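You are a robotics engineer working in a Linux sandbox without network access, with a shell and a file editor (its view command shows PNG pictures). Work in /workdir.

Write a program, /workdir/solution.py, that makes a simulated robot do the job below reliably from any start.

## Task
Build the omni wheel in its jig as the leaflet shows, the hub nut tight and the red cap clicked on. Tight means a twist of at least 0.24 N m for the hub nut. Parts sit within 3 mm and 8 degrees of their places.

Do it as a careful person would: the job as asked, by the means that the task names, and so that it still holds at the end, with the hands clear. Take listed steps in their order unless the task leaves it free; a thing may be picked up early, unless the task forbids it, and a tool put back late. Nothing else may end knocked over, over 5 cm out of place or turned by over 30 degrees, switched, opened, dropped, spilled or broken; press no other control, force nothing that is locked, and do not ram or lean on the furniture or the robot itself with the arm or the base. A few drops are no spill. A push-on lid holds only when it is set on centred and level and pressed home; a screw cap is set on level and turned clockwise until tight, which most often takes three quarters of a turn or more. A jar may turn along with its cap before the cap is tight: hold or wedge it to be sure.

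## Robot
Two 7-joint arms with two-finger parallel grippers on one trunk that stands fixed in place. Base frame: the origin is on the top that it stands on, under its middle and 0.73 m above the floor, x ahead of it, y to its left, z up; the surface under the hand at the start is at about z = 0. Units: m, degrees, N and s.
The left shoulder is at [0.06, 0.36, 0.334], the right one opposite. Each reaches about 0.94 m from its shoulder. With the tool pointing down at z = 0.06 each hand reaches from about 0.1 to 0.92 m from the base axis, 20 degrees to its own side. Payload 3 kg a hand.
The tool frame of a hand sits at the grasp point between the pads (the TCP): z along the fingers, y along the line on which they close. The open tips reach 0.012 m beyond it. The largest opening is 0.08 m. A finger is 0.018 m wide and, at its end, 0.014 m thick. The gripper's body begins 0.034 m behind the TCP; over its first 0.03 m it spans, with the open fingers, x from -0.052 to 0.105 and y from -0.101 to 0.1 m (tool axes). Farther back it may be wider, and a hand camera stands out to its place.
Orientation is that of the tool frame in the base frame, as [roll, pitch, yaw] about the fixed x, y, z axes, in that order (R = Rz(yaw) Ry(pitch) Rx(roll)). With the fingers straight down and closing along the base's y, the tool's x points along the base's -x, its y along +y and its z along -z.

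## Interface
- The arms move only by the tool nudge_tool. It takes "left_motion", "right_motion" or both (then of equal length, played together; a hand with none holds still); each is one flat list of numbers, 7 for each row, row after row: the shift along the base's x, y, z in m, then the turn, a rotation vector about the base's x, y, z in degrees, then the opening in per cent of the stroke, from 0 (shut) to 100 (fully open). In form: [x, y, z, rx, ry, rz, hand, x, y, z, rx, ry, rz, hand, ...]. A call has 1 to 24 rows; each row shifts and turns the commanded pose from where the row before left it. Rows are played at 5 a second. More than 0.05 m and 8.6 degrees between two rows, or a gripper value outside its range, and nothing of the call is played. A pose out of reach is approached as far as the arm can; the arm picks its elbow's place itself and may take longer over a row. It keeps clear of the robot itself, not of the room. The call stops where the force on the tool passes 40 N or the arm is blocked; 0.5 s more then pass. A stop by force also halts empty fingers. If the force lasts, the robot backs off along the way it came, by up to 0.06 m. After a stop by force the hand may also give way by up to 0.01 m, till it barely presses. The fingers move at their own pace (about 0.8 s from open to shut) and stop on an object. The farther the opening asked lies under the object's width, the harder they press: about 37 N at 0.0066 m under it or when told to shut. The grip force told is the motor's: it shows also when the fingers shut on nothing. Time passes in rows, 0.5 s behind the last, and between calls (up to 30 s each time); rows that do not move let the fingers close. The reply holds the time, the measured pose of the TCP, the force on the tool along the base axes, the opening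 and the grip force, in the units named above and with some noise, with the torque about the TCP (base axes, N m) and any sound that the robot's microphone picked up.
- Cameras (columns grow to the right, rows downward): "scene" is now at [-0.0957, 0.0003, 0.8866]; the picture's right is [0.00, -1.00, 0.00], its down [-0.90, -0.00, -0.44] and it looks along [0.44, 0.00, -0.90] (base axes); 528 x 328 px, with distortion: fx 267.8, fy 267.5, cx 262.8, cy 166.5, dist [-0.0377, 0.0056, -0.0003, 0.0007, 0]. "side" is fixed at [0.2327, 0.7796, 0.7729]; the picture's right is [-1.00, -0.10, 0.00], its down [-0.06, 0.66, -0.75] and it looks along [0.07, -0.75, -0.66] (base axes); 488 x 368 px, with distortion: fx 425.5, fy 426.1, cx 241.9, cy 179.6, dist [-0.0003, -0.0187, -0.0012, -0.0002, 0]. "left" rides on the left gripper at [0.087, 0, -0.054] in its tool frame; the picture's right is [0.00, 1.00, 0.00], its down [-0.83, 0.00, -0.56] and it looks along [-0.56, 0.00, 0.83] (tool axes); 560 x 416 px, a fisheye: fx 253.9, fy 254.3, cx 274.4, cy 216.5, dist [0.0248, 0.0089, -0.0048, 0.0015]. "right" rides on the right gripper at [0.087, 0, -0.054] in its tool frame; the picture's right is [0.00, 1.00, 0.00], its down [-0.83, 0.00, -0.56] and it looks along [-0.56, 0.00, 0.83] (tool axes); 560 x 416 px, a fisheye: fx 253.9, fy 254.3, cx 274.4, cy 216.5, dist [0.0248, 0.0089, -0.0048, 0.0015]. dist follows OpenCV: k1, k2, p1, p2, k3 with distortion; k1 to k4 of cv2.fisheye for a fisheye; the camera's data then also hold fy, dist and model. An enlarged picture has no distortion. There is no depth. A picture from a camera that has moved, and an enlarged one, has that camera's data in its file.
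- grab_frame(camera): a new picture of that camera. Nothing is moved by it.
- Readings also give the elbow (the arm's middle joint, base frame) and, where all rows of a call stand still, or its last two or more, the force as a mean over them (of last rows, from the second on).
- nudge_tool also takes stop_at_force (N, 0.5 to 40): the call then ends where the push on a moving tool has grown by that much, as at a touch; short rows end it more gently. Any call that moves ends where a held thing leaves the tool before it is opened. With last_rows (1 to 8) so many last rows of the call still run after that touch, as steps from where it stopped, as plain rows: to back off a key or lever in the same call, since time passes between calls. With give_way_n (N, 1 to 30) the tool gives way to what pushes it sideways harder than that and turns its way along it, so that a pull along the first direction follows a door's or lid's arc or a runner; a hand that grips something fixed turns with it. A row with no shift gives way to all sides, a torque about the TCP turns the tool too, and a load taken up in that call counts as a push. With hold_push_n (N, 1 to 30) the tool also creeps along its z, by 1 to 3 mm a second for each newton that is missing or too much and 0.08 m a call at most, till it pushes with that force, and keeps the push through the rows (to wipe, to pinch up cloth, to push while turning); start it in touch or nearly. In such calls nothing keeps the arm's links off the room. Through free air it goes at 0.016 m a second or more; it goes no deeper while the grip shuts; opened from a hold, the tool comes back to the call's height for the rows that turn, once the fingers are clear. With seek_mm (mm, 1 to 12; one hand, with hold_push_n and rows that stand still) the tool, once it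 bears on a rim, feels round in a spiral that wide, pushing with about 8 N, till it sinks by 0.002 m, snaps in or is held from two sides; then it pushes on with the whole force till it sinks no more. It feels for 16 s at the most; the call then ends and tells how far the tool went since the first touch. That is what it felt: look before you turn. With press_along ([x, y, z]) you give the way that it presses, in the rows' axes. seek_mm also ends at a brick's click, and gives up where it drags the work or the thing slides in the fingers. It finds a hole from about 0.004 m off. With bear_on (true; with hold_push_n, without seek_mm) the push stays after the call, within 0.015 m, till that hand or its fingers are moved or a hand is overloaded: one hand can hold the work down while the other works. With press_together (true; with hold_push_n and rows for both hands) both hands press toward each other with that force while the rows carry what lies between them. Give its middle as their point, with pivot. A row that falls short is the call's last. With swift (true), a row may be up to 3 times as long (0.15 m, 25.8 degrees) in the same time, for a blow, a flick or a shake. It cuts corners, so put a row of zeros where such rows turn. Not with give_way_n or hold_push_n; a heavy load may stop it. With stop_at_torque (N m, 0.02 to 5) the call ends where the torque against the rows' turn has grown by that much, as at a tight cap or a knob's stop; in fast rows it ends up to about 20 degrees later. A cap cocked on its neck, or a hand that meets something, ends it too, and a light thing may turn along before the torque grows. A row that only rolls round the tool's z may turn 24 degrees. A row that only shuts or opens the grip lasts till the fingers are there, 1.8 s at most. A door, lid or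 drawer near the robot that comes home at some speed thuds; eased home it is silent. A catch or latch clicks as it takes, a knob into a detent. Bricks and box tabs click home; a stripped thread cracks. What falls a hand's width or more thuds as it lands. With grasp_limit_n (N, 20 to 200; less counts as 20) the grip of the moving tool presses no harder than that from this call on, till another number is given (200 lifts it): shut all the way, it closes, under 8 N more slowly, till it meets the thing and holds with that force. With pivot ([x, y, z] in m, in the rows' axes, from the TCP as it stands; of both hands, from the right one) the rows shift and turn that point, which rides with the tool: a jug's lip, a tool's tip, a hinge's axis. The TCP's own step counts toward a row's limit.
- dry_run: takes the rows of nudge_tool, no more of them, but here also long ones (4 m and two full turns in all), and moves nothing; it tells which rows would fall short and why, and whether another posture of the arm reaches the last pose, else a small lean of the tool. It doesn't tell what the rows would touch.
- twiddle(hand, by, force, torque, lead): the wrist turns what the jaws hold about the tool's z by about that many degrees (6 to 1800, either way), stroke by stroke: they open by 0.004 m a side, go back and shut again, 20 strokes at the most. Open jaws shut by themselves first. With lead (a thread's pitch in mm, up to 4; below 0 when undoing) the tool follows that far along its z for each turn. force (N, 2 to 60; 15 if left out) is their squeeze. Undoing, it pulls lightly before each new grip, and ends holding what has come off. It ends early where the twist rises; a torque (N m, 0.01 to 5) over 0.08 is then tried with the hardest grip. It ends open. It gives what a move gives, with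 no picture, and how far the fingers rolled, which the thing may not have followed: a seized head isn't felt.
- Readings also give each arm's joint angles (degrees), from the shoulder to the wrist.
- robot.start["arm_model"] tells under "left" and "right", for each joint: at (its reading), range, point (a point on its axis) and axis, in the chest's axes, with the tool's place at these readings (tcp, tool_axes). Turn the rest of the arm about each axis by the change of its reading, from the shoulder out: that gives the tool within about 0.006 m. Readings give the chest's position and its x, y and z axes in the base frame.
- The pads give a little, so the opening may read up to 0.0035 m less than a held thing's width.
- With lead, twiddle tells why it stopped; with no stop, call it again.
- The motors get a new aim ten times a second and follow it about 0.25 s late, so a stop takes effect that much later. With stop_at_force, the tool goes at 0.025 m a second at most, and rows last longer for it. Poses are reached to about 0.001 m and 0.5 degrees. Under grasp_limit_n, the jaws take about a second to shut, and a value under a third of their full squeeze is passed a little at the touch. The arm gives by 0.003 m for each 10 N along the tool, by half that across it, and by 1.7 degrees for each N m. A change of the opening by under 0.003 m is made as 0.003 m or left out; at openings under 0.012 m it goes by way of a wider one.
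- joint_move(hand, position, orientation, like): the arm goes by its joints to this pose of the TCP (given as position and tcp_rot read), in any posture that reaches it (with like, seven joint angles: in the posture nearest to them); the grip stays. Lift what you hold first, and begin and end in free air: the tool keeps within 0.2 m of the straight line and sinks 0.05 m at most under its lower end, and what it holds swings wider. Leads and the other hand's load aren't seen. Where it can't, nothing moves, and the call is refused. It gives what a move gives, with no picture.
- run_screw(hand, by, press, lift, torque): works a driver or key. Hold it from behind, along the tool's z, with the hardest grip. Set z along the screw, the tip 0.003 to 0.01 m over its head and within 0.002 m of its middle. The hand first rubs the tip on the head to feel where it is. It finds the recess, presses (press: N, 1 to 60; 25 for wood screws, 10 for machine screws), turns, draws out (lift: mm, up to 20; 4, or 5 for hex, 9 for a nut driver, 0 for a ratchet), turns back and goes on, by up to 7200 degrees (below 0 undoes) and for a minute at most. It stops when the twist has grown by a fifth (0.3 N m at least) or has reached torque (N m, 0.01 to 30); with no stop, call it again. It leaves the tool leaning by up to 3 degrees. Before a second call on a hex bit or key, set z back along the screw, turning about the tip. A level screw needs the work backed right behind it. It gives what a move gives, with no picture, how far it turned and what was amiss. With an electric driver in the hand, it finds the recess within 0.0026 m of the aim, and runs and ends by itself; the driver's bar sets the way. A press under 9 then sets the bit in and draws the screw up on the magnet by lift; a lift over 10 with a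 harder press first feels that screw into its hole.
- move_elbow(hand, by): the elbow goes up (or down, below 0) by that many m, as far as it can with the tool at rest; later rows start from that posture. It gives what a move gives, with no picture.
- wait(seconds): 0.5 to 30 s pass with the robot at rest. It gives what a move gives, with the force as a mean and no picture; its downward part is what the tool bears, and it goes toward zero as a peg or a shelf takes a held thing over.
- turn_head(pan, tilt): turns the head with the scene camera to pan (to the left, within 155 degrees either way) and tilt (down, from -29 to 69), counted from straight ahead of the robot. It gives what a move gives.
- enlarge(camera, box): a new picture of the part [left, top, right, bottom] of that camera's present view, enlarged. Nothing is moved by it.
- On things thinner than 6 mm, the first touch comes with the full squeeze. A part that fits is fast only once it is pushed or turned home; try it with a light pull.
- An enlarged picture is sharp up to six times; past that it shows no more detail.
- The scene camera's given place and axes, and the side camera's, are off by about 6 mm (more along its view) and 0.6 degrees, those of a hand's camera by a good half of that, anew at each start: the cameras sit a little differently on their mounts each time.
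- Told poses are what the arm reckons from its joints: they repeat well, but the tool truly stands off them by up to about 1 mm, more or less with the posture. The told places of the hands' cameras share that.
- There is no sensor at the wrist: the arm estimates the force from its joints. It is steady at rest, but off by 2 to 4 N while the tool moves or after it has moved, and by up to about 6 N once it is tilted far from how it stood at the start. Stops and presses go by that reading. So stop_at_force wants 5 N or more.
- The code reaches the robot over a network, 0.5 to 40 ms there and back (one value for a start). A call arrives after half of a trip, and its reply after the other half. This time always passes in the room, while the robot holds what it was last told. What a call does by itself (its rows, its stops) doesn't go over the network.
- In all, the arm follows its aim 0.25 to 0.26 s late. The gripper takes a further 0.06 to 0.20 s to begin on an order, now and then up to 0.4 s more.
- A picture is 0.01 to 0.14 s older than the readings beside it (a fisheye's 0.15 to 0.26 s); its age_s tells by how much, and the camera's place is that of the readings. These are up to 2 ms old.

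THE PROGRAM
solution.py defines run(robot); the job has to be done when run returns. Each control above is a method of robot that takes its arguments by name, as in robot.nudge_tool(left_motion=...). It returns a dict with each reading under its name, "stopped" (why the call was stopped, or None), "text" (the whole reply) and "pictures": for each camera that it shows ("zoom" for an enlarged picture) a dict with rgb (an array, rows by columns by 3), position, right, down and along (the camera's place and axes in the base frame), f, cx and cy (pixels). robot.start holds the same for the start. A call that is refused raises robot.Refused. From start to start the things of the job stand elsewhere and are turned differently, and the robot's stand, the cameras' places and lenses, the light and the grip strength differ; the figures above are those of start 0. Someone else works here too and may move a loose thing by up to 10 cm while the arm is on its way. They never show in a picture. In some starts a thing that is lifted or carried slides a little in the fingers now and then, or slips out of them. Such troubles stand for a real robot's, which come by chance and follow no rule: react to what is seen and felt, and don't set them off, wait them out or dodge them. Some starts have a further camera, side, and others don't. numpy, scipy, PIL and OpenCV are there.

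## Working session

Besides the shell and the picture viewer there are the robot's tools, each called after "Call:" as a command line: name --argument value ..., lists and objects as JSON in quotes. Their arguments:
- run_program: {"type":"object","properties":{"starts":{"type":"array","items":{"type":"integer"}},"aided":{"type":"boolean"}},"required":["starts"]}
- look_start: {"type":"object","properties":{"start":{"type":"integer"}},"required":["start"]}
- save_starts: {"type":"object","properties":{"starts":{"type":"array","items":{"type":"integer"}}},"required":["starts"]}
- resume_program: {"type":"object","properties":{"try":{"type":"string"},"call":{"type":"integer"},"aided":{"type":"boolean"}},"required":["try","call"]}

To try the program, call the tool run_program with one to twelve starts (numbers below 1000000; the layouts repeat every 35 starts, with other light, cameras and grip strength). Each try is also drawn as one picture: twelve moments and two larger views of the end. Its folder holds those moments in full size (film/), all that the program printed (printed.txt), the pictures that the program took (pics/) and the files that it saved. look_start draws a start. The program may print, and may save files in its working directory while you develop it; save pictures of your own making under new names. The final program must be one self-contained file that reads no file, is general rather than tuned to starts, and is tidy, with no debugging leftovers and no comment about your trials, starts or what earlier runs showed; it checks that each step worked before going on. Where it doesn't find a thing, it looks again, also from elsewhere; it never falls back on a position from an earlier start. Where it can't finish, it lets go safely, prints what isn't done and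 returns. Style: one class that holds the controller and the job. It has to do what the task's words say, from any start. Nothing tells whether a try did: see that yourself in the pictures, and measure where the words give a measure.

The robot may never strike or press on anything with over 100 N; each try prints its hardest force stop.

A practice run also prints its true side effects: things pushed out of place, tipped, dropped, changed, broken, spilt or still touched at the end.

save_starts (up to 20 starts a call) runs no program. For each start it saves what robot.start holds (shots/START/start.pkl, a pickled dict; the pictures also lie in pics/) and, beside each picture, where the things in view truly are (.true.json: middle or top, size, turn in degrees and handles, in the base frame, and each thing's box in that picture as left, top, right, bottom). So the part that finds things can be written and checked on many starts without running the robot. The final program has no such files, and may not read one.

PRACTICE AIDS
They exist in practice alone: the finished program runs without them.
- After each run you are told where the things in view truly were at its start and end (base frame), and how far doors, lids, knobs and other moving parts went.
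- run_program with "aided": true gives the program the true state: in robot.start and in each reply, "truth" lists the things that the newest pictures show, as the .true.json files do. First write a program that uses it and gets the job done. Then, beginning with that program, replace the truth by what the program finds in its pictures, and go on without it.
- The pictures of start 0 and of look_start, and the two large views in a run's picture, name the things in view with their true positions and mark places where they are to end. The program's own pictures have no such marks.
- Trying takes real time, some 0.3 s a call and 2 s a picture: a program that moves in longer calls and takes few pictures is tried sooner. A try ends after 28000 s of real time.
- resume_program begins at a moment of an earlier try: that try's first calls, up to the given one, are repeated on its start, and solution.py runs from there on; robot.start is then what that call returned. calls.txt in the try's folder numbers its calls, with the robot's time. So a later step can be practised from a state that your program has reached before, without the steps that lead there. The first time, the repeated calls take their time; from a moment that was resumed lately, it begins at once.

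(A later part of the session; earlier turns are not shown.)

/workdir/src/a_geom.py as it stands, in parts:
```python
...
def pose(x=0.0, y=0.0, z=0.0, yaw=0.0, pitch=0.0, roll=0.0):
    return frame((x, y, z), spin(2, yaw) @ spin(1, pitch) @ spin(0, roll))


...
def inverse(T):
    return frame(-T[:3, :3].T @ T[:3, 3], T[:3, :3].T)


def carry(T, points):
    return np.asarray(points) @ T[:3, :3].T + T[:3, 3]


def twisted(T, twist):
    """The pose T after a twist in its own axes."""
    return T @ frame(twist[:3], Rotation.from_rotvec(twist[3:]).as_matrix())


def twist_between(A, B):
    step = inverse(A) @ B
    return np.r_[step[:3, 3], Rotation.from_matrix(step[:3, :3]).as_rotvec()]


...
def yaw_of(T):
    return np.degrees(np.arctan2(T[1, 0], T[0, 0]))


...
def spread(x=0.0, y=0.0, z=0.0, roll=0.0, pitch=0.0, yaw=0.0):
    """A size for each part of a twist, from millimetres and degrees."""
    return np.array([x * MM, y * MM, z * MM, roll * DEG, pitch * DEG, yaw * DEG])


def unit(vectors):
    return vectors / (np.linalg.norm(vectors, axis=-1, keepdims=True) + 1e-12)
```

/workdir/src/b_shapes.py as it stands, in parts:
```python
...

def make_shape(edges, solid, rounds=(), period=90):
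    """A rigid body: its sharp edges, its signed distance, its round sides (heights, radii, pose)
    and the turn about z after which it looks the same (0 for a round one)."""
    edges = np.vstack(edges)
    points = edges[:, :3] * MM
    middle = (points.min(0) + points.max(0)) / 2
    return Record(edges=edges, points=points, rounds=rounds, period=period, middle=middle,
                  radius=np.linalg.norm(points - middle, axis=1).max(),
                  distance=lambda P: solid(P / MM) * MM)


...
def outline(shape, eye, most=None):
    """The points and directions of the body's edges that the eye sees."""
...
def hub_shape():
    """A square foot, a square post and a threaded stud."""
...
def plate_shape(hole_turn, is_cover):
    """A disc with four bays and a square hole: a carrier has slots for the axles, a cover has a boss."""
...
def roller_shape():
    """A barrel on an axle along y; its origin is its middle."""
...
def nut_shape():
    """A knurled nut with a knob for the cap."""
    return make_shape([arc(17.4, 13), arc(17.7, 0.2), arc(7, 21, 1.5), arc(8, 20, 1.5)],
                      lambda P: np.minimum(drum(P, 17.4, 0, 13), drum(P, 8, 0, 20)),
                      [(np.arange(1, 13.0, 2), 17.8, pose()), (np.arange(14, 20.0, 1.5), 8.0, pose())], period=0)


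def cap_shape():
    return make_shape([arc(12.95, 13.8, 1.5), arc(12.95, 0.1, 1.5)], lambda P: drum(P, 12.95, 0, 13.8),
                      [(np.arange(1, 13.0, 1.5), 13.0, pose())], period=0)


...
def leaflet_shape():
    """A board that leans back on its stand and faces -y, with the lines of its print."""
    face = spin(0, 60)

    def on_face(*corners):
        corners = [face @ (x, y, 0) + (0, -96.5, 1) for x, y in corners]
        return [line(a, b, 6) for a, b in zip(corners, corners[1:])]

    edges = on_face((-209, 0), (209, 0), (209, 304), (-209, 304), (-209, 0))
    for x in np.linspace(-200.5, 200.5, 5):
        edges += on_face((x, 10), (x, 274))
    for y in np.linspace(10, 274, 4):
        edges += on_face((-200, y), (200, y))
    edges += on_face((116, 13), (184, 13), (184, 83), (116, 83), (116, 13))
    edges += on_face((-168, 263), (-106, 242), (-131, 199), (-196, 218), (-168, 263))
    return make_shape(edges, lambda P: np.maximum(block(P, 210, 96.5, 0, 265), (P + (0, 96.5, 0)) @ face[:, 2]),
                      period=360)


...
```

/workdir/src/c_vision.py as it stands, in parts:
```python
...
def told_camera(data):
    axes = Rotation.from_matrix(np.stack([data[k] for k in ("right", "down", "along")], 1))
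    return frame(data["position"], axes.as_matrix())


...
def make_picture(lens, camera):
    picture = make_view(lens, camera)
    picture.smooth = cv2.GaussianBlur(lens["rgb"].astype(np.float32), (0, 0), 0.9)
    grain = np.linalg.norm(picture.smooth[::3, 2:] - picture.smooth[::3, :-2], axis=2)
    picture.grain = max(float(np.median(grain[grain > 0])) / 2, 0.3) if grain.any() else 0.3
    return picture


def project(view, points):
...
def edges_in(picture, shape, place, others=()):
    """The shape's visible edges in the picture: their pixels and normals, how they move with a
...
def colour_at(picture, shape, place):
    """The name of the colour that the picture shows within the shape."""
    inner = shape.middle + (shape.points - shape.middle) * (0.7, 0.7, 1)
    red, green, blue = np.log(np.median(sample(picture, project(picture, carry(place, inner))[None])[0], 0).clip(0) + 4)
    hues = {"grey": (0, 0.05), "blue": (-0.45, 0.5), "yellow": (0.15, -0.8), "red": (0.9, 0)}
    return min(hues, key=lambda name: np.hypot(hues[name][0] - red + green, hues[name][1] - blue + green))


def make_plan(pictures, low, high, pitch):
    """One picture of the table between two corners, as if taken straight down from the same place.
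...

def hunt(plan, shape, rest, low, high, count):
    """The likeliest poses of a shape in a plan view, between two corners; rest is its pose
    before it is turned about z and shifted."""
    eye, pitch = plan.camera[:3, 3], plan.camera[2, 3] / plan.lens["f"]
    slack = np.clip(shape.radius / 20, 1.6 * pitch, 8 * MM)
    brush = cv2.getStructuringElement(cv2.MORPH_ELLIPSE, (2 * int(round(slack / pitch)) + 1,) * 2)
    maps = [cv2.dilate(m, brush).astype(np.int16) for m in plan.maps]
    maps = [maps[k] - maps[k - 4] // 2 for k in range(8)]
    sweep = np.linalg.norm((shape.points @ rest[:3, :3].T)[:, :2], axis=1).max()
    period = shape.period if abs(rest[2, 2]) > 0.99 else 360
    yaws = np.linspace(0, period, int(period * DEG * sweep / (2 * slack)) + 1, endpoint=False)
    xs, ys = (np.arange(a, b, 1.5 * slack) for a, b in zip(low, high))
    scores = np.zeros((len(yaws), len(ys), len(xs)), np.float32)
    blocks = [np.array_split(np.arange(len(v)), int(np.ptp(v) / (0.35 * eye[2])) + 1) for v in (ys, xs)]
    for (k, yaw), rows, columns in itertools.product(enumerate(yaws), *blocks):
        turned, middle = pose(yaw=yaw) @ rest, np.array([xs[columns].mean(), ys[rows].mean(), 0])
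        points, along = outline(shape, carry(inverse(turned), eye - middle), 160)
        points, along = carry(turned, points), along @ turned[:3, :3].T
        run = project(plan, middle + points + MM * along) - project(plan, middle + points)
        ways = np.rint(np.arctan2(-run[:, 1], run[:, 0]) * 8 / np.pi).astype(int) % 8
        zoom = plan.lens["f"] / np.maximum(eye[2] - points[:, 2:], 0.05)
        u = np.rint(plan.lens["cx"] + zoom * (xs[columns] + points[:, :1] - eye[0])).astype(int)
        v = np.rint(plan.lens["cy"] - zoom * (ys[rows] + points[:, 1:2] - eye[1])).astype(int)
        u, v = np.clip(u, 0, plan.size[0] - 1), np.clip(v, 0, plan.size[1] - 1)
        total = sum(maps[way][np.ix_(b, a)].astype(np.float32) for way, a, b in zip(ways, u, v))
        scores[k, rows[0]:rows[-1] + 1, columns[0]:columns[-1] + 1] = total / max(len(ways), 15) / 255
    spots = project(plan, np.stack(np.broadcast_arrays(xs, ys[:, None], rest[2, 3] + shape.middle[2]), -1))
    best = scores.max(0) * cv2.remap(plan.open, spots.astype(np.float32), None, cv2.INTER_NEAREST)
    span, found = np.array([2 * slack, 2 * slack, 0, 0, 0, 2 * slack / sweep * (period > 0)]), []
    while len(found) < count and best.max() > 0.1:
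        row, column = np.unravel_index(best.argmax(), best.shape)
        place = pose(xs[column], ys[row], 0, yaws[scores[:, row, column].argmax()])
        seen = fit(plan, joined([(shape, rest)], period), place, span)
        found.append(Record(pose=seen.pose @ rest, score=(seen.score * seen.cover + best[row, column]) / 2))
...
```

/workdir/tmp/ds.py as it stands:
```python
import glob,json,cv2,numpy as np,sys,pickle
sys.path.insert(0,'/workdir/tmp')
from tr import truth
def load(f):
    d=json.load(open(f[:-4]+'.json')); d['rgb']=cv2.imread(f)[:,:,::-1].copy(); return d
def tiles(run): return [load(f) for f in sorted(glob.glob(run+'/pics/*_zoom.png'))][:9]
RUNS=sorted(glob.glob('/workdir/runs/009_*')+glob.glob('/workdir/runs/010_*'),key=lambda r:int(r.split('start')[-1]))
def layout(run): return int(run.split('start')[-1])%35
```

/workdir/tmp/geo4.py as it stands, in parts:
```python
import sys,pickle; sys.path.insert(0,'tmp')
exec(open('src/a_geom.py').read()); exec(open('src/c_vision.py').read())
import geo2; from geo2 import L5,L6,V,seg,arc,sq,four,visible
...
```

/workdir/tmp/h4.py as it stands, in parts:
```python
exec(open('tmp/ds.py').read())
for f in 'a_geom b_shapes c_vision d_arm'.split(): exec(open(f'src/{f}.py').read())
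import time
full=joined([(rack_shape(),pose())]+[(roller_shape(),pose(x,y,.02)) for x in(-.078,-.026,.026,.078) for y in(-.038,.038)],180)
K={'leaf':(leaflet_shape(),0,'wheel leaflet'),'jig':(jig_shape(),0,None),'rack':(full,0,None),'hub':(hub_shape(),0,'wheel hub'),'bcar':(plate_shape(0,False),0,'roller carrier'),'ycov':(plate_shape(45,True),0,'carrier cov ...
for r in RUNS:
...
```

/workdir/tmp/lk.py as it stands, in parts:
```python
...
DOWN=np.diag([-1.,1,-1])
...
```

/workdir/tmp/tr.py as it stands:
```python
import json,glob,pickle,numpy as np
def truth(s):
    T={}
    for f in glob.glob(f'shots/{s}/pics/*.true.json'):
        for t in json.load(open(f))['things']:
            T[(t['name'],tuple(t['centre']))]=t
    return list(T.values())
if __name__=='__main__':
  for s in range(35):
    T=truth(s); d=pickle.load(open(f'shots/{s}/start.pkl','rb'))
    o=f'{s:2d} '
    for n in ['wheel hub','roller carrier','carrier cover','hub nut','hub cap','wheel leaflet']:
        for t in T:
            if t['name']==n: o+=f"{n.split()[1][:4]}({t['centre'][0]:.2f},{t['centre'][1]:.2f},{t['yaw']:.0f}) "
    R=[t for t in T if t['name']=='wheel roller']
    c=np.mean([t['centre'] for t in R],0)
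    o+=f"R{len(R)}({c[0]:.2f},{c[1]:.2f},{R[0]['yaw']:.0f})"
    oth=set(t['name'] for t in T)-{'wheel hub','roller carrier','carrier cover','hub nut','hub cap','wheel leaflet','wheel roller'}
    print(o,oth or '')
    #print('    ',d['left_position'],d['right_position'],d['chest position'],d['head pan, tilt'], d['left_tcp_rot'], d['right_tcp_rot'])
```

View /workdir/tmp/a.png

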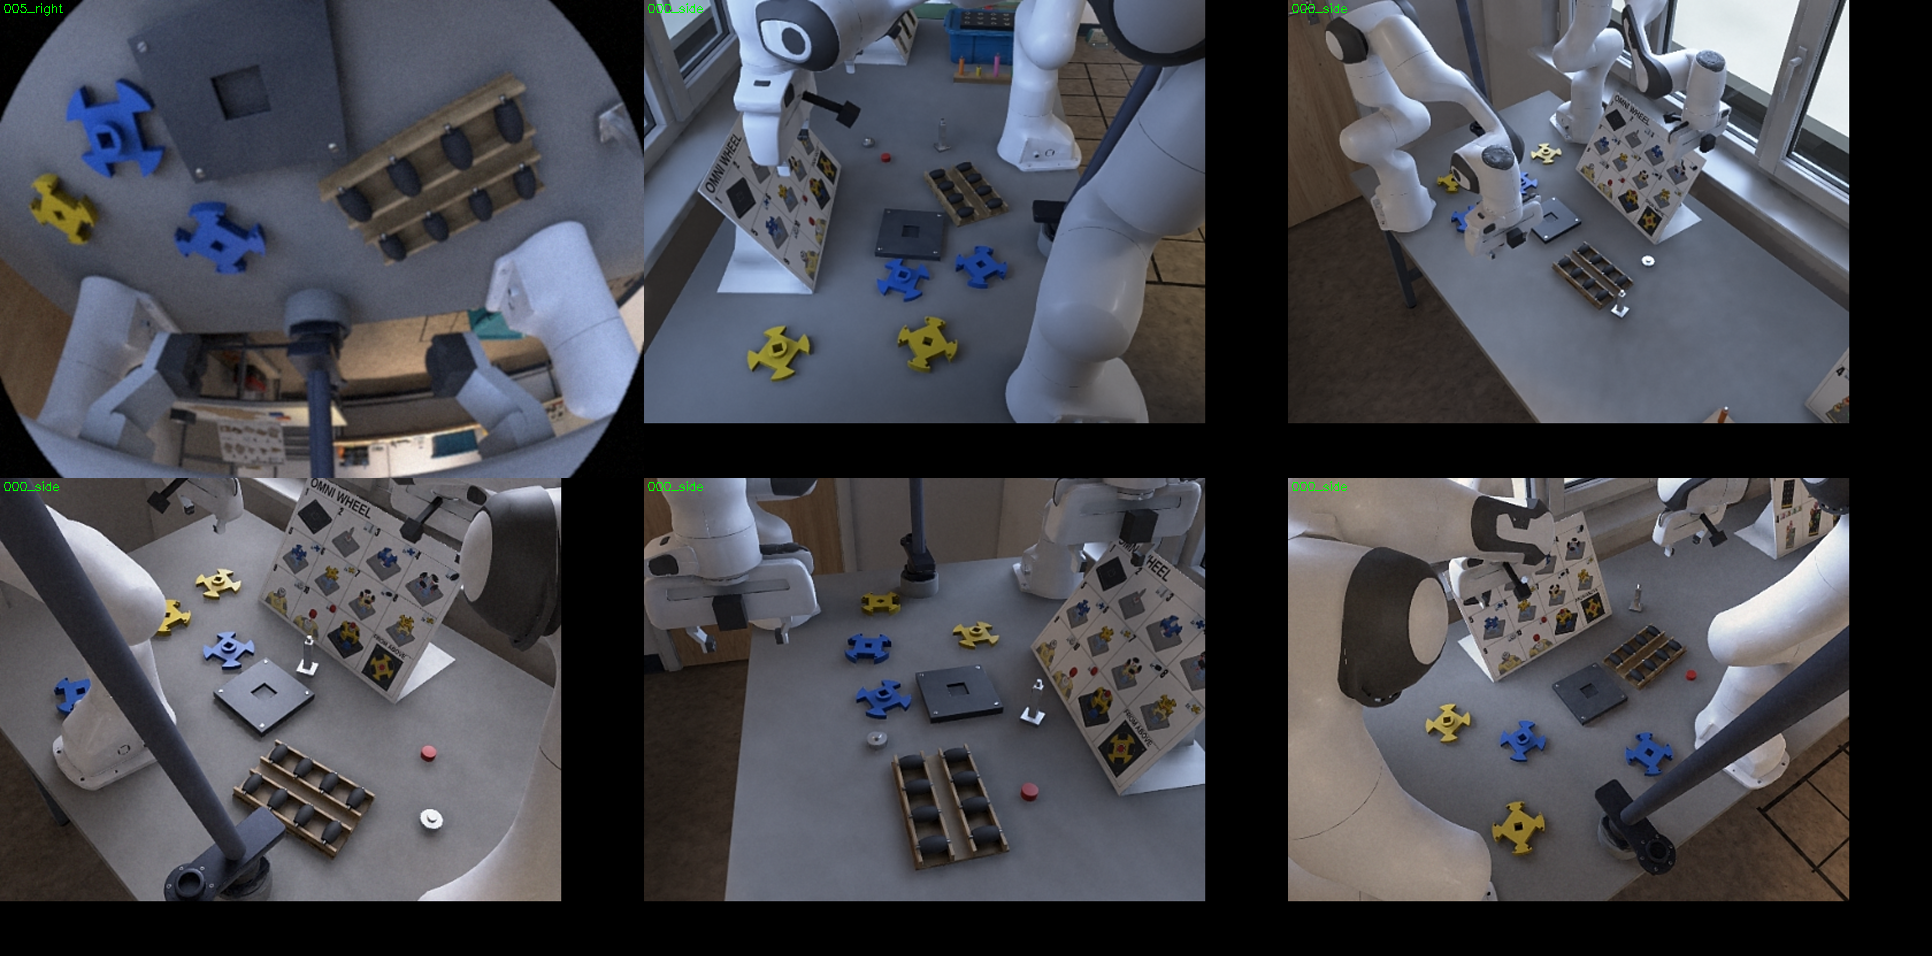

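```bash
cd /workdir && python3 - <<'EOF'
s=open('src/c_vision.py').read()
s=s.replace("total / max(len(ways), 15) / 255","total / max(len(ways), fewest) / 255")
s=s.replace("    scores = np.zeros((len(yaws)","    fewest = 0.4 * min(160, len(shape.edges))\n    scores = np.zeros((len(yaws)")
s=s.replace('"yellow": (0.15, -0.8)','"yellow": (0.1, -0.6)')
open('src/c_vision.py','w').write(s)
EOF
cat > tmp/h5.py <<'EOF'
exec(open('tmp/ds.py').read())
for f in 'a_geom b_shapes c_vision d_arm'.split(): exec(open(f'src/{f}.py').read())
ims=[]
S=leaflet_shape()
for r in RUNS:
    P=[make_picture(d,told_camera(d)) for d in tiles(r)]
    V=make_plan(P,(-.1,-.75),(1.1,.8),.00125); T=truth(layout(r))
    t=[t for t in T if t['name']=='wheel leaflet']
    im=np.clip(V.lens['rgb'][:,:,::-1]*1.3,0,255).astype(np.uint8).copy()
    F=hunt(V,S,pose(),(-.05,-.65),(.85,.7),3)
    print([(round(f.score,2),f.pose[:2,3].round(3),round(yaw_of(f.pose))) for f in F[:2]],t and (t[0]['centre'],t[0]['yaw']))
    for p in edges_in(V,S,F[0].pose)[0]: cv2.circle(im,tuple(p.astype(int)),2,(0,0,255),-1)
    ims.append(cv2.resize(im,None,fx=.5,fy=.5,interpolation=cv2.INTER_AREA))
cv2.imwrite('tmp/a.png',np.vstack([np.hstack(ims[:4]),np.hstack(ims[4:8])]))
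EOF
python3 tmp/h5.py | sed 's/np.float64//g; s/array//g'
```

```text
[((0.58), ([ 0.61 , -0.027]), -84), ((0.44), ([0.6  , 0.074]), -84)] ([0.618, -0.02, 0.133], -85.0)
[((0.77), ([0.55 , 0.379]), 176), ((0.76), ([0.435, 0.274]), -4)] ([0.422, 0.278, 0.133], -4.0)
[((0.71), ([0.547, 0.265]), -94), ((0.55), ([0.553, 0.363]), -93)] ([0.557, 0.268, 0.133], -93.0)
[((0.66), ([ 0.584, -0.148]), -86), ((0.5), ([ 0.577, -0.048]), -86)] []
[((0.64), ([ 0.595, -0.034]), -90), ((0.51), ([ 0.195, -0.41 ]), 67)] ([0.59, -0.04, 0.133], -90.0)
[((0.65), ([0.596, 0.085]), -93), ((0.5), ([0.602, 0.185]), -93)] ([0.607, 0.086, 0.133], -93.0)
[((0.62), ([0.574, 0.266]), -93), ((0.39), ([ 0.346, -0.635]), 97)] ([0.559, 0.261, 0.133], -93.0)
[((0.66), ([0.549, 0.29 ]), -2), ((0.59), ([0.455, 0.41 ]), 176)] ([0.541, 0.268, 0.133], -3.0)
[((0.62), ([ 0.625, -0.177]), -91), ((0.52), ([0.469, 0.398]), -180)] ([0.622, -0.17, 0.133], -91.0)
[((0.67), ([ 0.605, -0.169]), -84), ((0.49), ([ 0.595, -0.069]), -84)] ([0.612, -0.161, 0.133], -85.0)
[((0.66), ([0.574, 0.019]), -89), ((0.5), ([0.568, 0.123]), -89)] ([0.57, 0.023, 0.133], -88.0)
[((0.87), ([0.455, 0.42 ]), -180), ((0.79), ([0.539, 0.42 ]), 180)] ([0.445, 0.269, 0.133], -4.0)
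```

View /workdir/tmp/a.png

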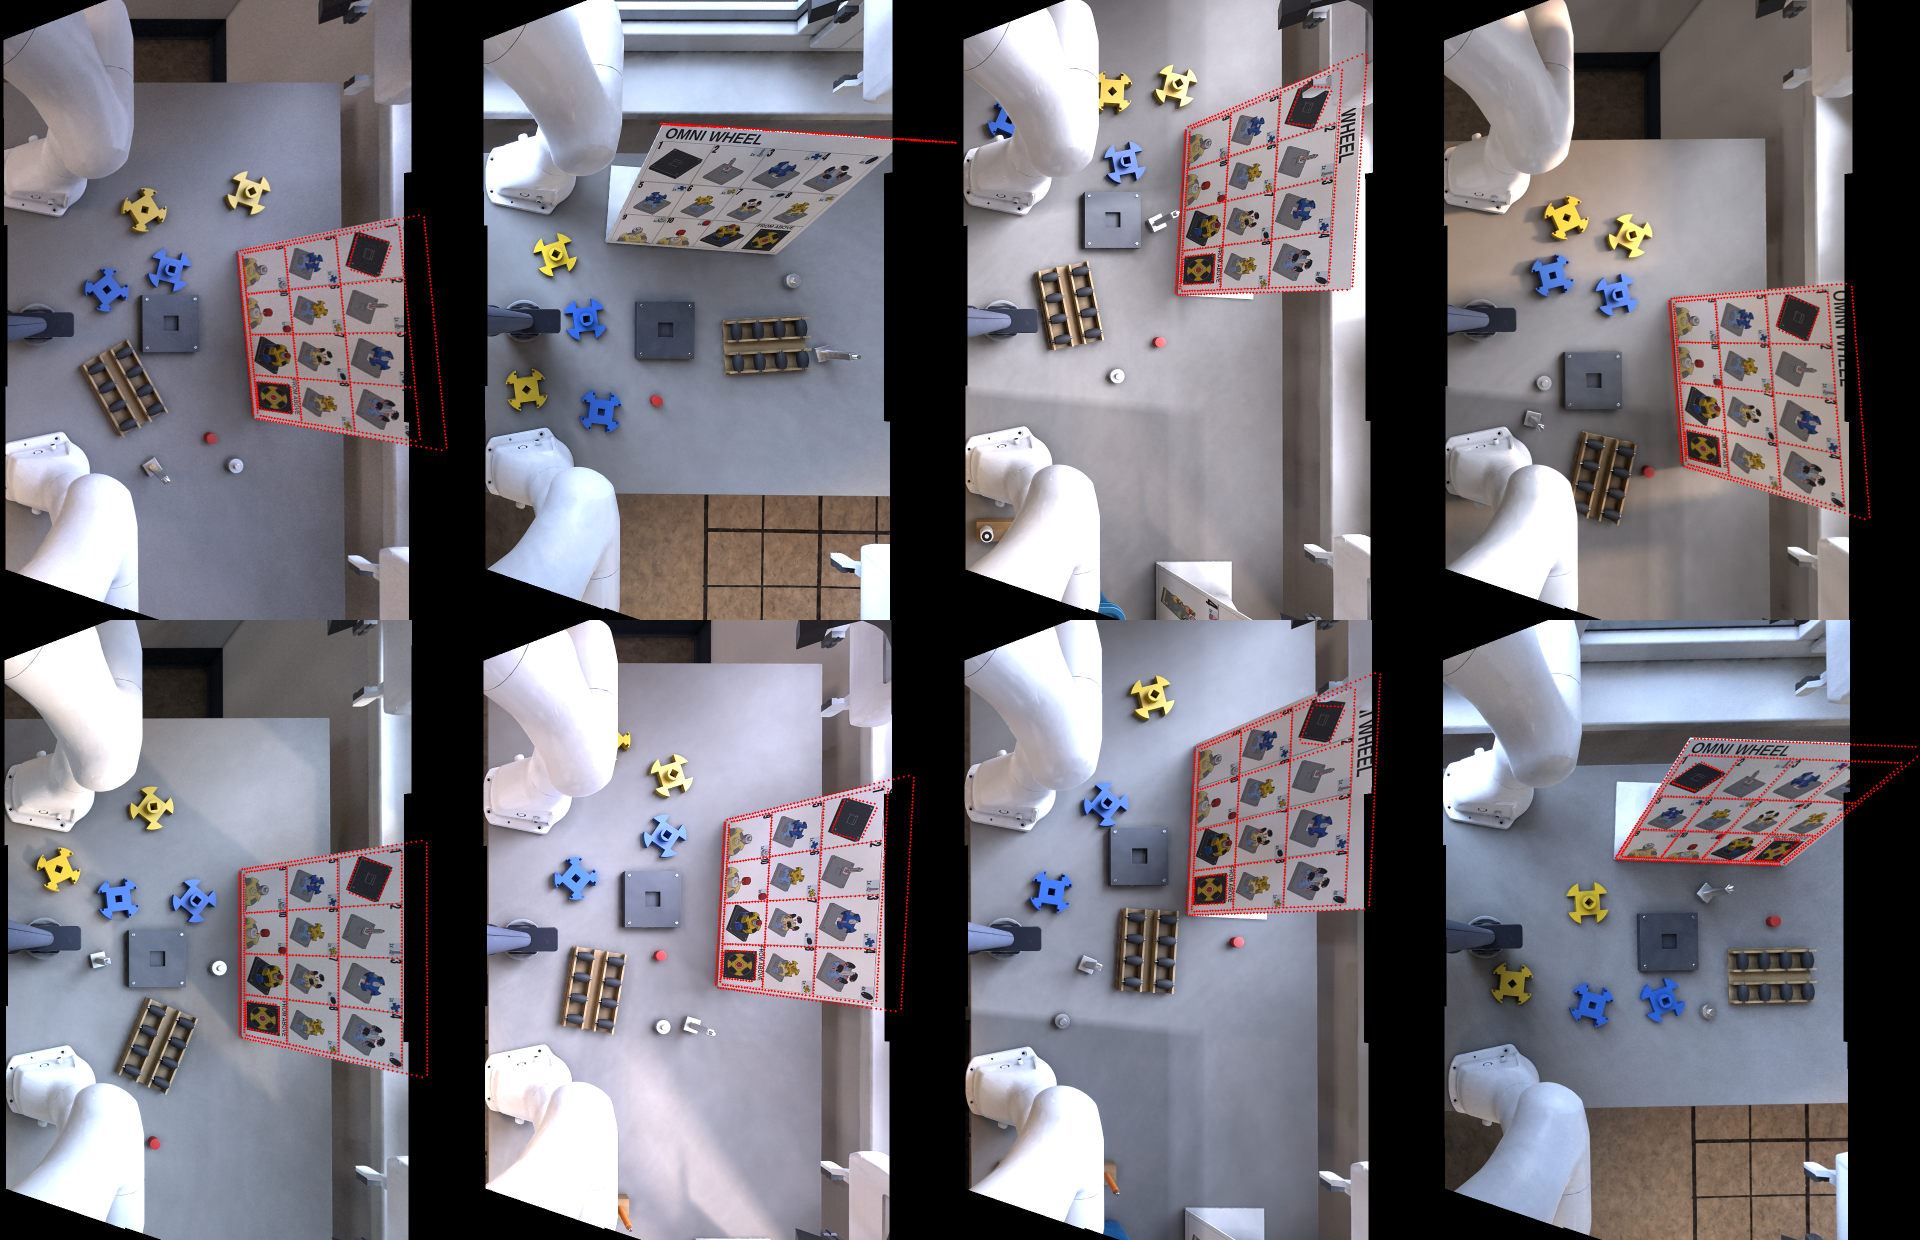

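```bash
cd /workdir && cat runs/011_start0/pics/*_zoom.json | head -c 700; echo; cat runs/011_start0/printed.txt | cut -c1-900 | tail -22; cat dev/e6.py; grep -n "def jm" -A14 dev/kin.py
```

```text
left jm [0.375 0.36  0.423] err [-0.2 -0.3 -0.5] 0.2 q [  0. -45.   0. 145.   0.  80.   0.] dq [ 0.2 -0.1 -0.1  0.2 -0.1 -0.2  0.1] dt 1.6 None
right jm [ 0.375 -0.36   0.423] err [0.2 0.3 0.3] 0.32 q [  0. -45.   0. 145.   0.  80.   0.] dq [ 0.1  0.1 -0.2 -0.1  0.2  0.  -0.2] dt 1.6 None
mast z 0.02 [(0, [0.144, 0.0]), (90, [0.138, 0.0]), (180, [0.086, 0.0])]
mast z 0.08 [(0, [0.12, 0.0]), (90, [0.117, 0.0]), (180, [0.069, 0.0])]
mast z 0.14 [(0, [0.107, 0.0]), (90, [0.103, 0.0]), (180, [0.052, 0.0])]
mast side [(0, None), (90, None), (-90, [0.0, -0.143])]
own base 0 [(0, [0.273, -0.36]), (90, [0.267, -0.36]), (180, [0.217, -0.36])]
own base 45 [(0, [0.213, -0.207]), (90, [0.209, -0.211]), (180, [0.173, -0.247])]
own base 90 [(0, [0.06, -0.147]), (90, [0.06, -0.153]), (180, [0.06, -0.203])]
own base -90 [(0, [0.06, -0.561]), (90, [0.06, -0.555]), (180, [0.06, -0.502])]
other base 0 [(0, [0.273, -0.36]), (90, [0.264, -0.36]), (180, [0.214, -0.36])]
other base 45 [(0, [0.211, -0.209]), (90, [0.207, -0.213]), (180, [0.171, -0.249])]
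def run(robot):
    d=Dev(robot)
    for h in ('left','right'):
        q=np.array([0,-45,0,145,0,80,0.]); P,R,_,_=fk(h,q); jm(d,h,P,R,q)
    log=[]
    def ok(h,p,R):
        p0,R0=d.pose(h); w=Rot.from_matrix(R@R0.T).as_rotvec(degrees=True)
        t=robot.dry_run(**{h+'_motion':[float(x) for x in [*(np.array(p)-p0),*w,70]]})['text']; log.append((h,p,R,t))
        return 'no clear posture' not in t and 'no posture' not in t
    def edge(h,an,yaw,z,tilt=0,a=.235,b=.075):
        u=np.array([np.cos(an*np.pi/180),np.sin(an*np.pi/180)]); c=np.array([.06,-.36]); R=Rz(an+yaw)@DOWN@Ry(tilt)
        if not ok(h,[*(c+a*u),z],R): return None
        for i in range(6):
            m=(a+b)/2
            if ok(h,[*(c+m*u),z],R): a=m
            else: b=m
        return round(a*1e3)
    for z in (.015,.045,.075,.105,.135):
        print('long',z,[(an,edge('right',an,90,z,0,.25,.13) or edge('right',an,-90,z,0,.25,.13)) for an in (-120,-90,-60,-30,0,30,60,90,120)])
    for z in (.015,.045,.075,.105):
        print('box',z,[(an,edge('right',an,180,z,0,.2,.08)) for an in (-105,-60,0,60,90)])
    for z in (.02,.07):
        print('tilt',z,[(an,t,edge('right',an,180,z,t,.18,.06)) for an in (-60,0,60) for t in (15,25,-15)])
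        print('tiltcam',z,[(an,t,edge('right',an,0,z,t,.22,.08)) for an in (0,60) for t in (-30,-45,45)])
    print('yaw',[(y,edge('right',0,y,.03,0,.24,.12)) for y in (100,115,130,145,160,170)])
    pickle.dump(log,open('log.pkl','wb'))
38:def jm(d,h,p,R,q=None):
39-    q=best(h,p,R) if q is None else q
40-    if q is None: print('no ik',h,p); return False
41-    t=d.st['time']
42-    try: d.st=d.r.joint_move(hand=h,position=[float(x) for x in p],orientation=[float(x) for x in Rot.from_matrix(R).as_euler('xyz',degrees=True)],like=[float(x) for x in q])
43-    except d.r.Refused as e: print('refused',h,p,np.round(q),e); return False
44-    p1,R1=d.pose(h)
45-    print(h,'jm',np.round(p,3),'err',np.round((p1-p)*1e3,1),round(Rot.from_matrix(R@R1.T).magnitude()*57.3,2),'q',np.round(q),'dq',np.round(np.array(d.st[h+'_joint angles'])-q,1),'dt',round(d.st['time']-t,1),d.st['stopped'])
46-    return Truecat: 'runs/011_start0/pics/*_zoom.json': No such file or directory
```

```bash
cd /workdir && f=$(ls runs/007_start0/pics/*_zoom.json | head -1); cat $f; echo; grep -v "^small\|^zero" runs/007_start0/printed.txt | cut -c1-1100 | tail -22; python3 -c "
import pickle;d=pickle.load(open('shots/0/start.pkl','rb'));print({k:v for k,v in d.items() if k not in('pictures','text','arm_model')});print({k:v for k,v in d['pictures']['left'].items() if k!='rgb'})"
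```

```text
{"position": [0.2782, -0.1934, 0.1333], "right": [-0.8771, -0.4804, -0.0032], "down": [-0.3976, 0.7223, 0.5659], "along": [-0.2695, 0.4976, -0.8245], "f": 1083.6, "cx": 284.1, "cy": 217.7, "age_s": 0.21}
left_ft_torque: [-0.05, 0.28, 0.03]
left_finger_gap: 0.08
left_gripper_force: 0.1
left_joint angles: [7.2, -36.2, -7.1, 157.5, -4.9, 58.5, 4.0]
left_elbow: [-0.058, 0.3851, 0.637]
right_position: [0.2371, -0.1147, 0.0355]
right_tcp_rot: [179.9, 0.1, -61.8]
right_force: [-0.3, -1.7, 1.7]
right_ft_torque: [0.18, 0.1, 0.07]
right_finger_gap: 0.037
right_gripper_force: 21.1
right_joint angles: [47.5, 11.4, -0.9, 169.3, -26.5, -0.7, -45.1]
right_elbow: [0.1579, -0.2549, 0.6269]
right joints allow a turn about the tool's z of: [230.0, -200.0]
chest position: [0.0002, 0.0001, 0.3341]
chest axes: [[1.0, 0.0, 0.0], [0.0, 1.0, 0.0001], [0.0, -0.0001, 1.0]]
head pan, tilt: [0.3, 64.1]
stopped in row 1 (right hand): the force on the tool changed by as much as was asked; the commanded pose now lies on the row's line, as far along as the tool got
[0.237, -0.1147, 0.0355] [0.5, -1.5, 0.7] [ 0.23705596 -0.11591391  0.03527951]
0.047 42.8
right go [ 0.2371 -0.1159  0.0953] err [-0.1 -1.  -0.4] 0.1 F [0.5, 0.2, -1.5] q [32.8, -7.0, 25.4, 173.2, 13.7, 13.5, -73.6] t 43.9
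   roller ([237.23, -115.09, 19.52], [0.0, -0.0, -61.75]) 0.6
{'stopped': None, 'time': 0.0, 'left_position': [0.4893, 0.165, 0.3371], 'left_tcp_rot': [-180.0, 0.0, -180.0], 'left_force': [0.0, 0.0, 0.0], 'left_ft_torque': [0.0, 0.0, 0.0], 'left_finger_gap': 0.08, 'left_gripper_force': 0.0, 'left_joint angles': [17.6, -13.3, 6.4, 132.5, 1.7, 60.7, 23.0], 'left_elbow': [0.0642, 0.349, 0.6601], 'right_position': [0.4865, -0.2778, 0.2885], 'right_tcp_rot': [180.0, 0.1, -180.0], 'right_force': [0.0, 0.0, 0.0], 'right_ft_torque': [0.0, 0.0, 0.0], 'right_finger_gap': 0.08, 'right_gripper_force': 0.1, 'right_joint angles': [6.3, -16.5, 4.6, 143.4, 1.6, 53.0, 9.7], 'right_elbow': [0.048, -0.355, 0.6601], 'chest position': [0.0002, 0.0001, 0.3341], 'chest axes': [[1.0, -0.0004, 0.0], [0.0004, 1.0, 0.0], [0.0, 0.0, 1.0]], 'head pan, tilt': [0.3, 64.1]}
{'position': array([0.4023, 0.1653, 0.392 ]), 'right': array([1.e-03, 1.e+00, 3.e-04]), 'down': array([ 0.8282, -0.001 ,  0.5605]), 'along': array([ 5.605e-01, -3.000e-04, -8.282e-01]), 'f': 253.9, 'cx': 274.4, 'cy': 216.5, 'fy': 254.3, 'dist': array([ 0.0248,  0.0089, -0.0048,  0.0015]), 'model': 'fisheye', 'age_s': 0.234}
```

```bash
cd /workdir && python3 - <<'EOF'
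s=open('src/b_shapes.py').read()
s=s.replace('''def make_shape(edges, solid, rounds=(), period=90):
    """A rigid body: its sharp edges, its signed distance, its round sides (heights, radii, pose)
    and the turn about z after which it looks the same (0 for a round one)."""''','''def make_shape(edges, solid, rounds=(), period=90, front=None):
    """A rigid body: its sharp edges, its signed distance, its round sides (heights, radii, pose),
    the turn about z after which it looks the same (0 for a round one) and the side to see it from."""''')
s=s.replace("period=period, middle=middle,","period=period, front=front, middle=middle,")
s=s.replace("                      period=360)","                      period=360, front=np.array([0, -1, 0]))")
open('src/b_shapes.py','w').write(s)
s=open('src/c_vision.py').read()
s=s.replace('''        points, along = outline(shape, carry(inverse(turned), eye - middle), 160)
''','''        own_eye = carry(inverse(turned), eye - middle)
        if shape.front is not None and shape.front @ unit(own_eye) < 0.05:
            continue
        points, along = outline(shape, own_eye, 160)
''')
s=s.replace('''def hunt(plan''','''def hunt(plan''')
s+='''

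def box_round(view, points, margin):
    """The part of a camera's view that shows these points with a margin, or None."""
    corners = np.array(list(itertools.product((-margin, margin), repeat=3)))
    pixels = project(view, (points[:, None] + corners).reshape(-1, 3))
    pixels = pixels[pixels[:, 0] > -1e4]
    if not len(pixels):
        return None
    low, high = np.clip(pixels.min(0), 0, view.size), np.clip(pixels.max(0), 0, view.size)
    return np.r_[low, high].astype(int) if (high - low).min() > 12 else None


def tiles_of(box, count):
    """Overlapping boxes that cover a box, count of them along each side."""
    size = (box[2:] - box[:2]) / count
    for corner in itertools.product(range(count), repeat=2):
        low = box[:2] + size * corner
        yield np.r_[np.maximum(low - 0.06 * size, box[:2]), np.minimum(low + 1.06 * size, box[2:])].astype(int)


def solve_mount(sightings, guess):
    """How a hand's camera is twisted on its mount and where the jig lies on the table, from
    sightings of the jig: the camera's told pose, the jig's pose in it, and the information."""
    weights = [np.linalg.cholesky(np.linalg.inv(np.linalg.inv(information + np.eye(6))
                                                + np.diag(spread(0.2, 0.2, 0.2, 0.05, 0.05, 0.05) ** 2))).T
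               for _, _, information in sightings]

    def errors(p):
        jig = pose(p[6], p[7], 0, p[8])
        return np.concatenate([p[:6] / spread(4, 4, 4, 0.4, 0.4, 0.4)] + [
            weight @ twist_between(twisted(camera, p[:6]) @ seen, jig)
            for weight, (camera, seen, _) in zip(weights, sightings)])

    p = least_squares(errors, np.r_[np.zeros(6), guess[:2, 3], yaw_of(guess)], x_scale="jac", loss="soft_l1").x
    print("   chi", np.abs(errors(p)[6:]).reshape(-1, 6).max(1).round(1))  #DBG
    return p[:6], pose(p[6], p[7], 0, p[8])
'''
open('src/c_vision.py','w').write(s)
EOF
cat > src/e_parts.py <<'EOF'
# ------------------------------------------------------------------ the parts and how to hold them

HANDS = ("left", "right")
STROKE = 80
POCKET = pose(z=8 * MM)
HUB_HEIGHT = 92
RACK_SLOTS = [pose(x * MM, y * MM, 20 * MM) for y in (-38, 38) for x in (-78, -26, 26, 78)]
TABLE_LOW, TABLE_HIGH = np.array([-0.06, -0.62]), np.array([0.85, 0.7])


def make_grip(height, width, opening, turn=0, lean=0, out=0):
    """A way to hold a part: the tool's pose in the part's frame, and the fingers' gap on it and round it."""
    return Record(pose=pose(yaw=turn) @ pose(out * MM, 0, height * MM) @ DOWN @ pose(pitch=lean),
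                  width=width * MM, opening=opening * MM)


def make_thing(name, shape, colour=None, least=0.55, **more):
    """Something on the table; least is the score that it takes to believe a sighting of it."""
    return Record(name=name, shape=shape, colour=colour, least=least, pose=None, decoys=[], **more)


def make_part(name, shape, colour, grip, movers, hover, entry, let_go=0):
    """A part of the wheel. The grip is the one to fit it with; the movers only fetch it from a tight
    corner. Over its seat it is checked at the height hover, may first touch at entry, and is freed at let_go."""
    return make_thing(name, shape, colour, grip=grip, movers=movers, slot=None, seat=None,
                      hover=hover * MM, entry=entry * MM, let_go=let_go * MM)


def make_steps():
    """The leaflet's steps in order: the parts that may serve, and their seat on the hub."""
    hub = make_part("hub", hub_shape(), None, make_grip(68, 16, 50),
                    [make_grip(64, 16, 40, lean=lean) for lean in (-45, -30, -15, 15, 30, 45)], 30, 8)
    steps = [Record(parts=[hub], seat=pose())]
    rollers = [make_part("roller", roller_shape(), None, make_grip(15.5, 38.6, 48),
                         [make_grip(8, 24, 36, turn=90, lean=lean) for lean in (0, -15, -30)], 0, 12)
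               for _ in RACK_SLOTS]
    for roller, slot in zip(rollers, RACK_SLOTS):
        roller.slot = slot
    for colour, turn, floor in (("blue", 0, 8), ("yellow", 45, 44)):
        for kind, height, grip in (("carrier", floor, make_grip(21.5, 58, 74)),
                                   ("cover", floor + 15.5, make_grip(23.5, 32, 52))):
            movers = [make_grip(14, 41, 60, turn=45, lean=lean, out=44) for lean in (0, -20, 20)]
            lowest = HUB_HEIGHT - 30 - grip.pose[2, 3] / MM
            plate = make_part(f"{colour} {kind}", plate_shape(turn, kind == "cover"), colour, grip, movers,
                              HUB_HEIGHT + 45 - height, HUB_HEIGHT - height, max(0, lowest - height))
            steps.append(Record(parts=[plate], seat=pose(z=height * MM, yaw=turn)))
            if kind == "carrier":
                steps += [Record(parts=rollers, seat=pose(yaw=turn + 90 * k) @ pose(42 * MM, 0, (floor + 12.5) * MM))
                          for k in range(4)]
    nut = make_part("nut", nut_shape(), None, make_grip(14, 35, 56),
                    [make_grip(17, 35, 52, lean=lean) for lean in (-30, 30)], 45, 12)
    cap = make_part("cap", cap_shape(), "red", make_grip(15, 26, 46),
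                    [make_grip(17, 26, 44, lean=lean) for lean in (-30, 30)], 35, 8)
    return steps + [Record(parts=[nut], seat=pose(z=80 * MM)), Record(parts=[cap], seat=pose(z=93 * MM))]


def likenesses(shape, place):
    """The poses in which a shape fills the same room."""
    return [place @ pose(yaw=yaw) for yaw in range(0, 360, shape.period or 30)]


def nearest_likeness(shape, place, other):
    if not shape.period:
        return place @ pose(yaw=yaw_of(inverse(place) @ other))
    return min(likenesses(shape, place), key=lambda T: np.linalg.norm(twist_between(T, other)[3:]))
EOF
```

```text
(no output)
```

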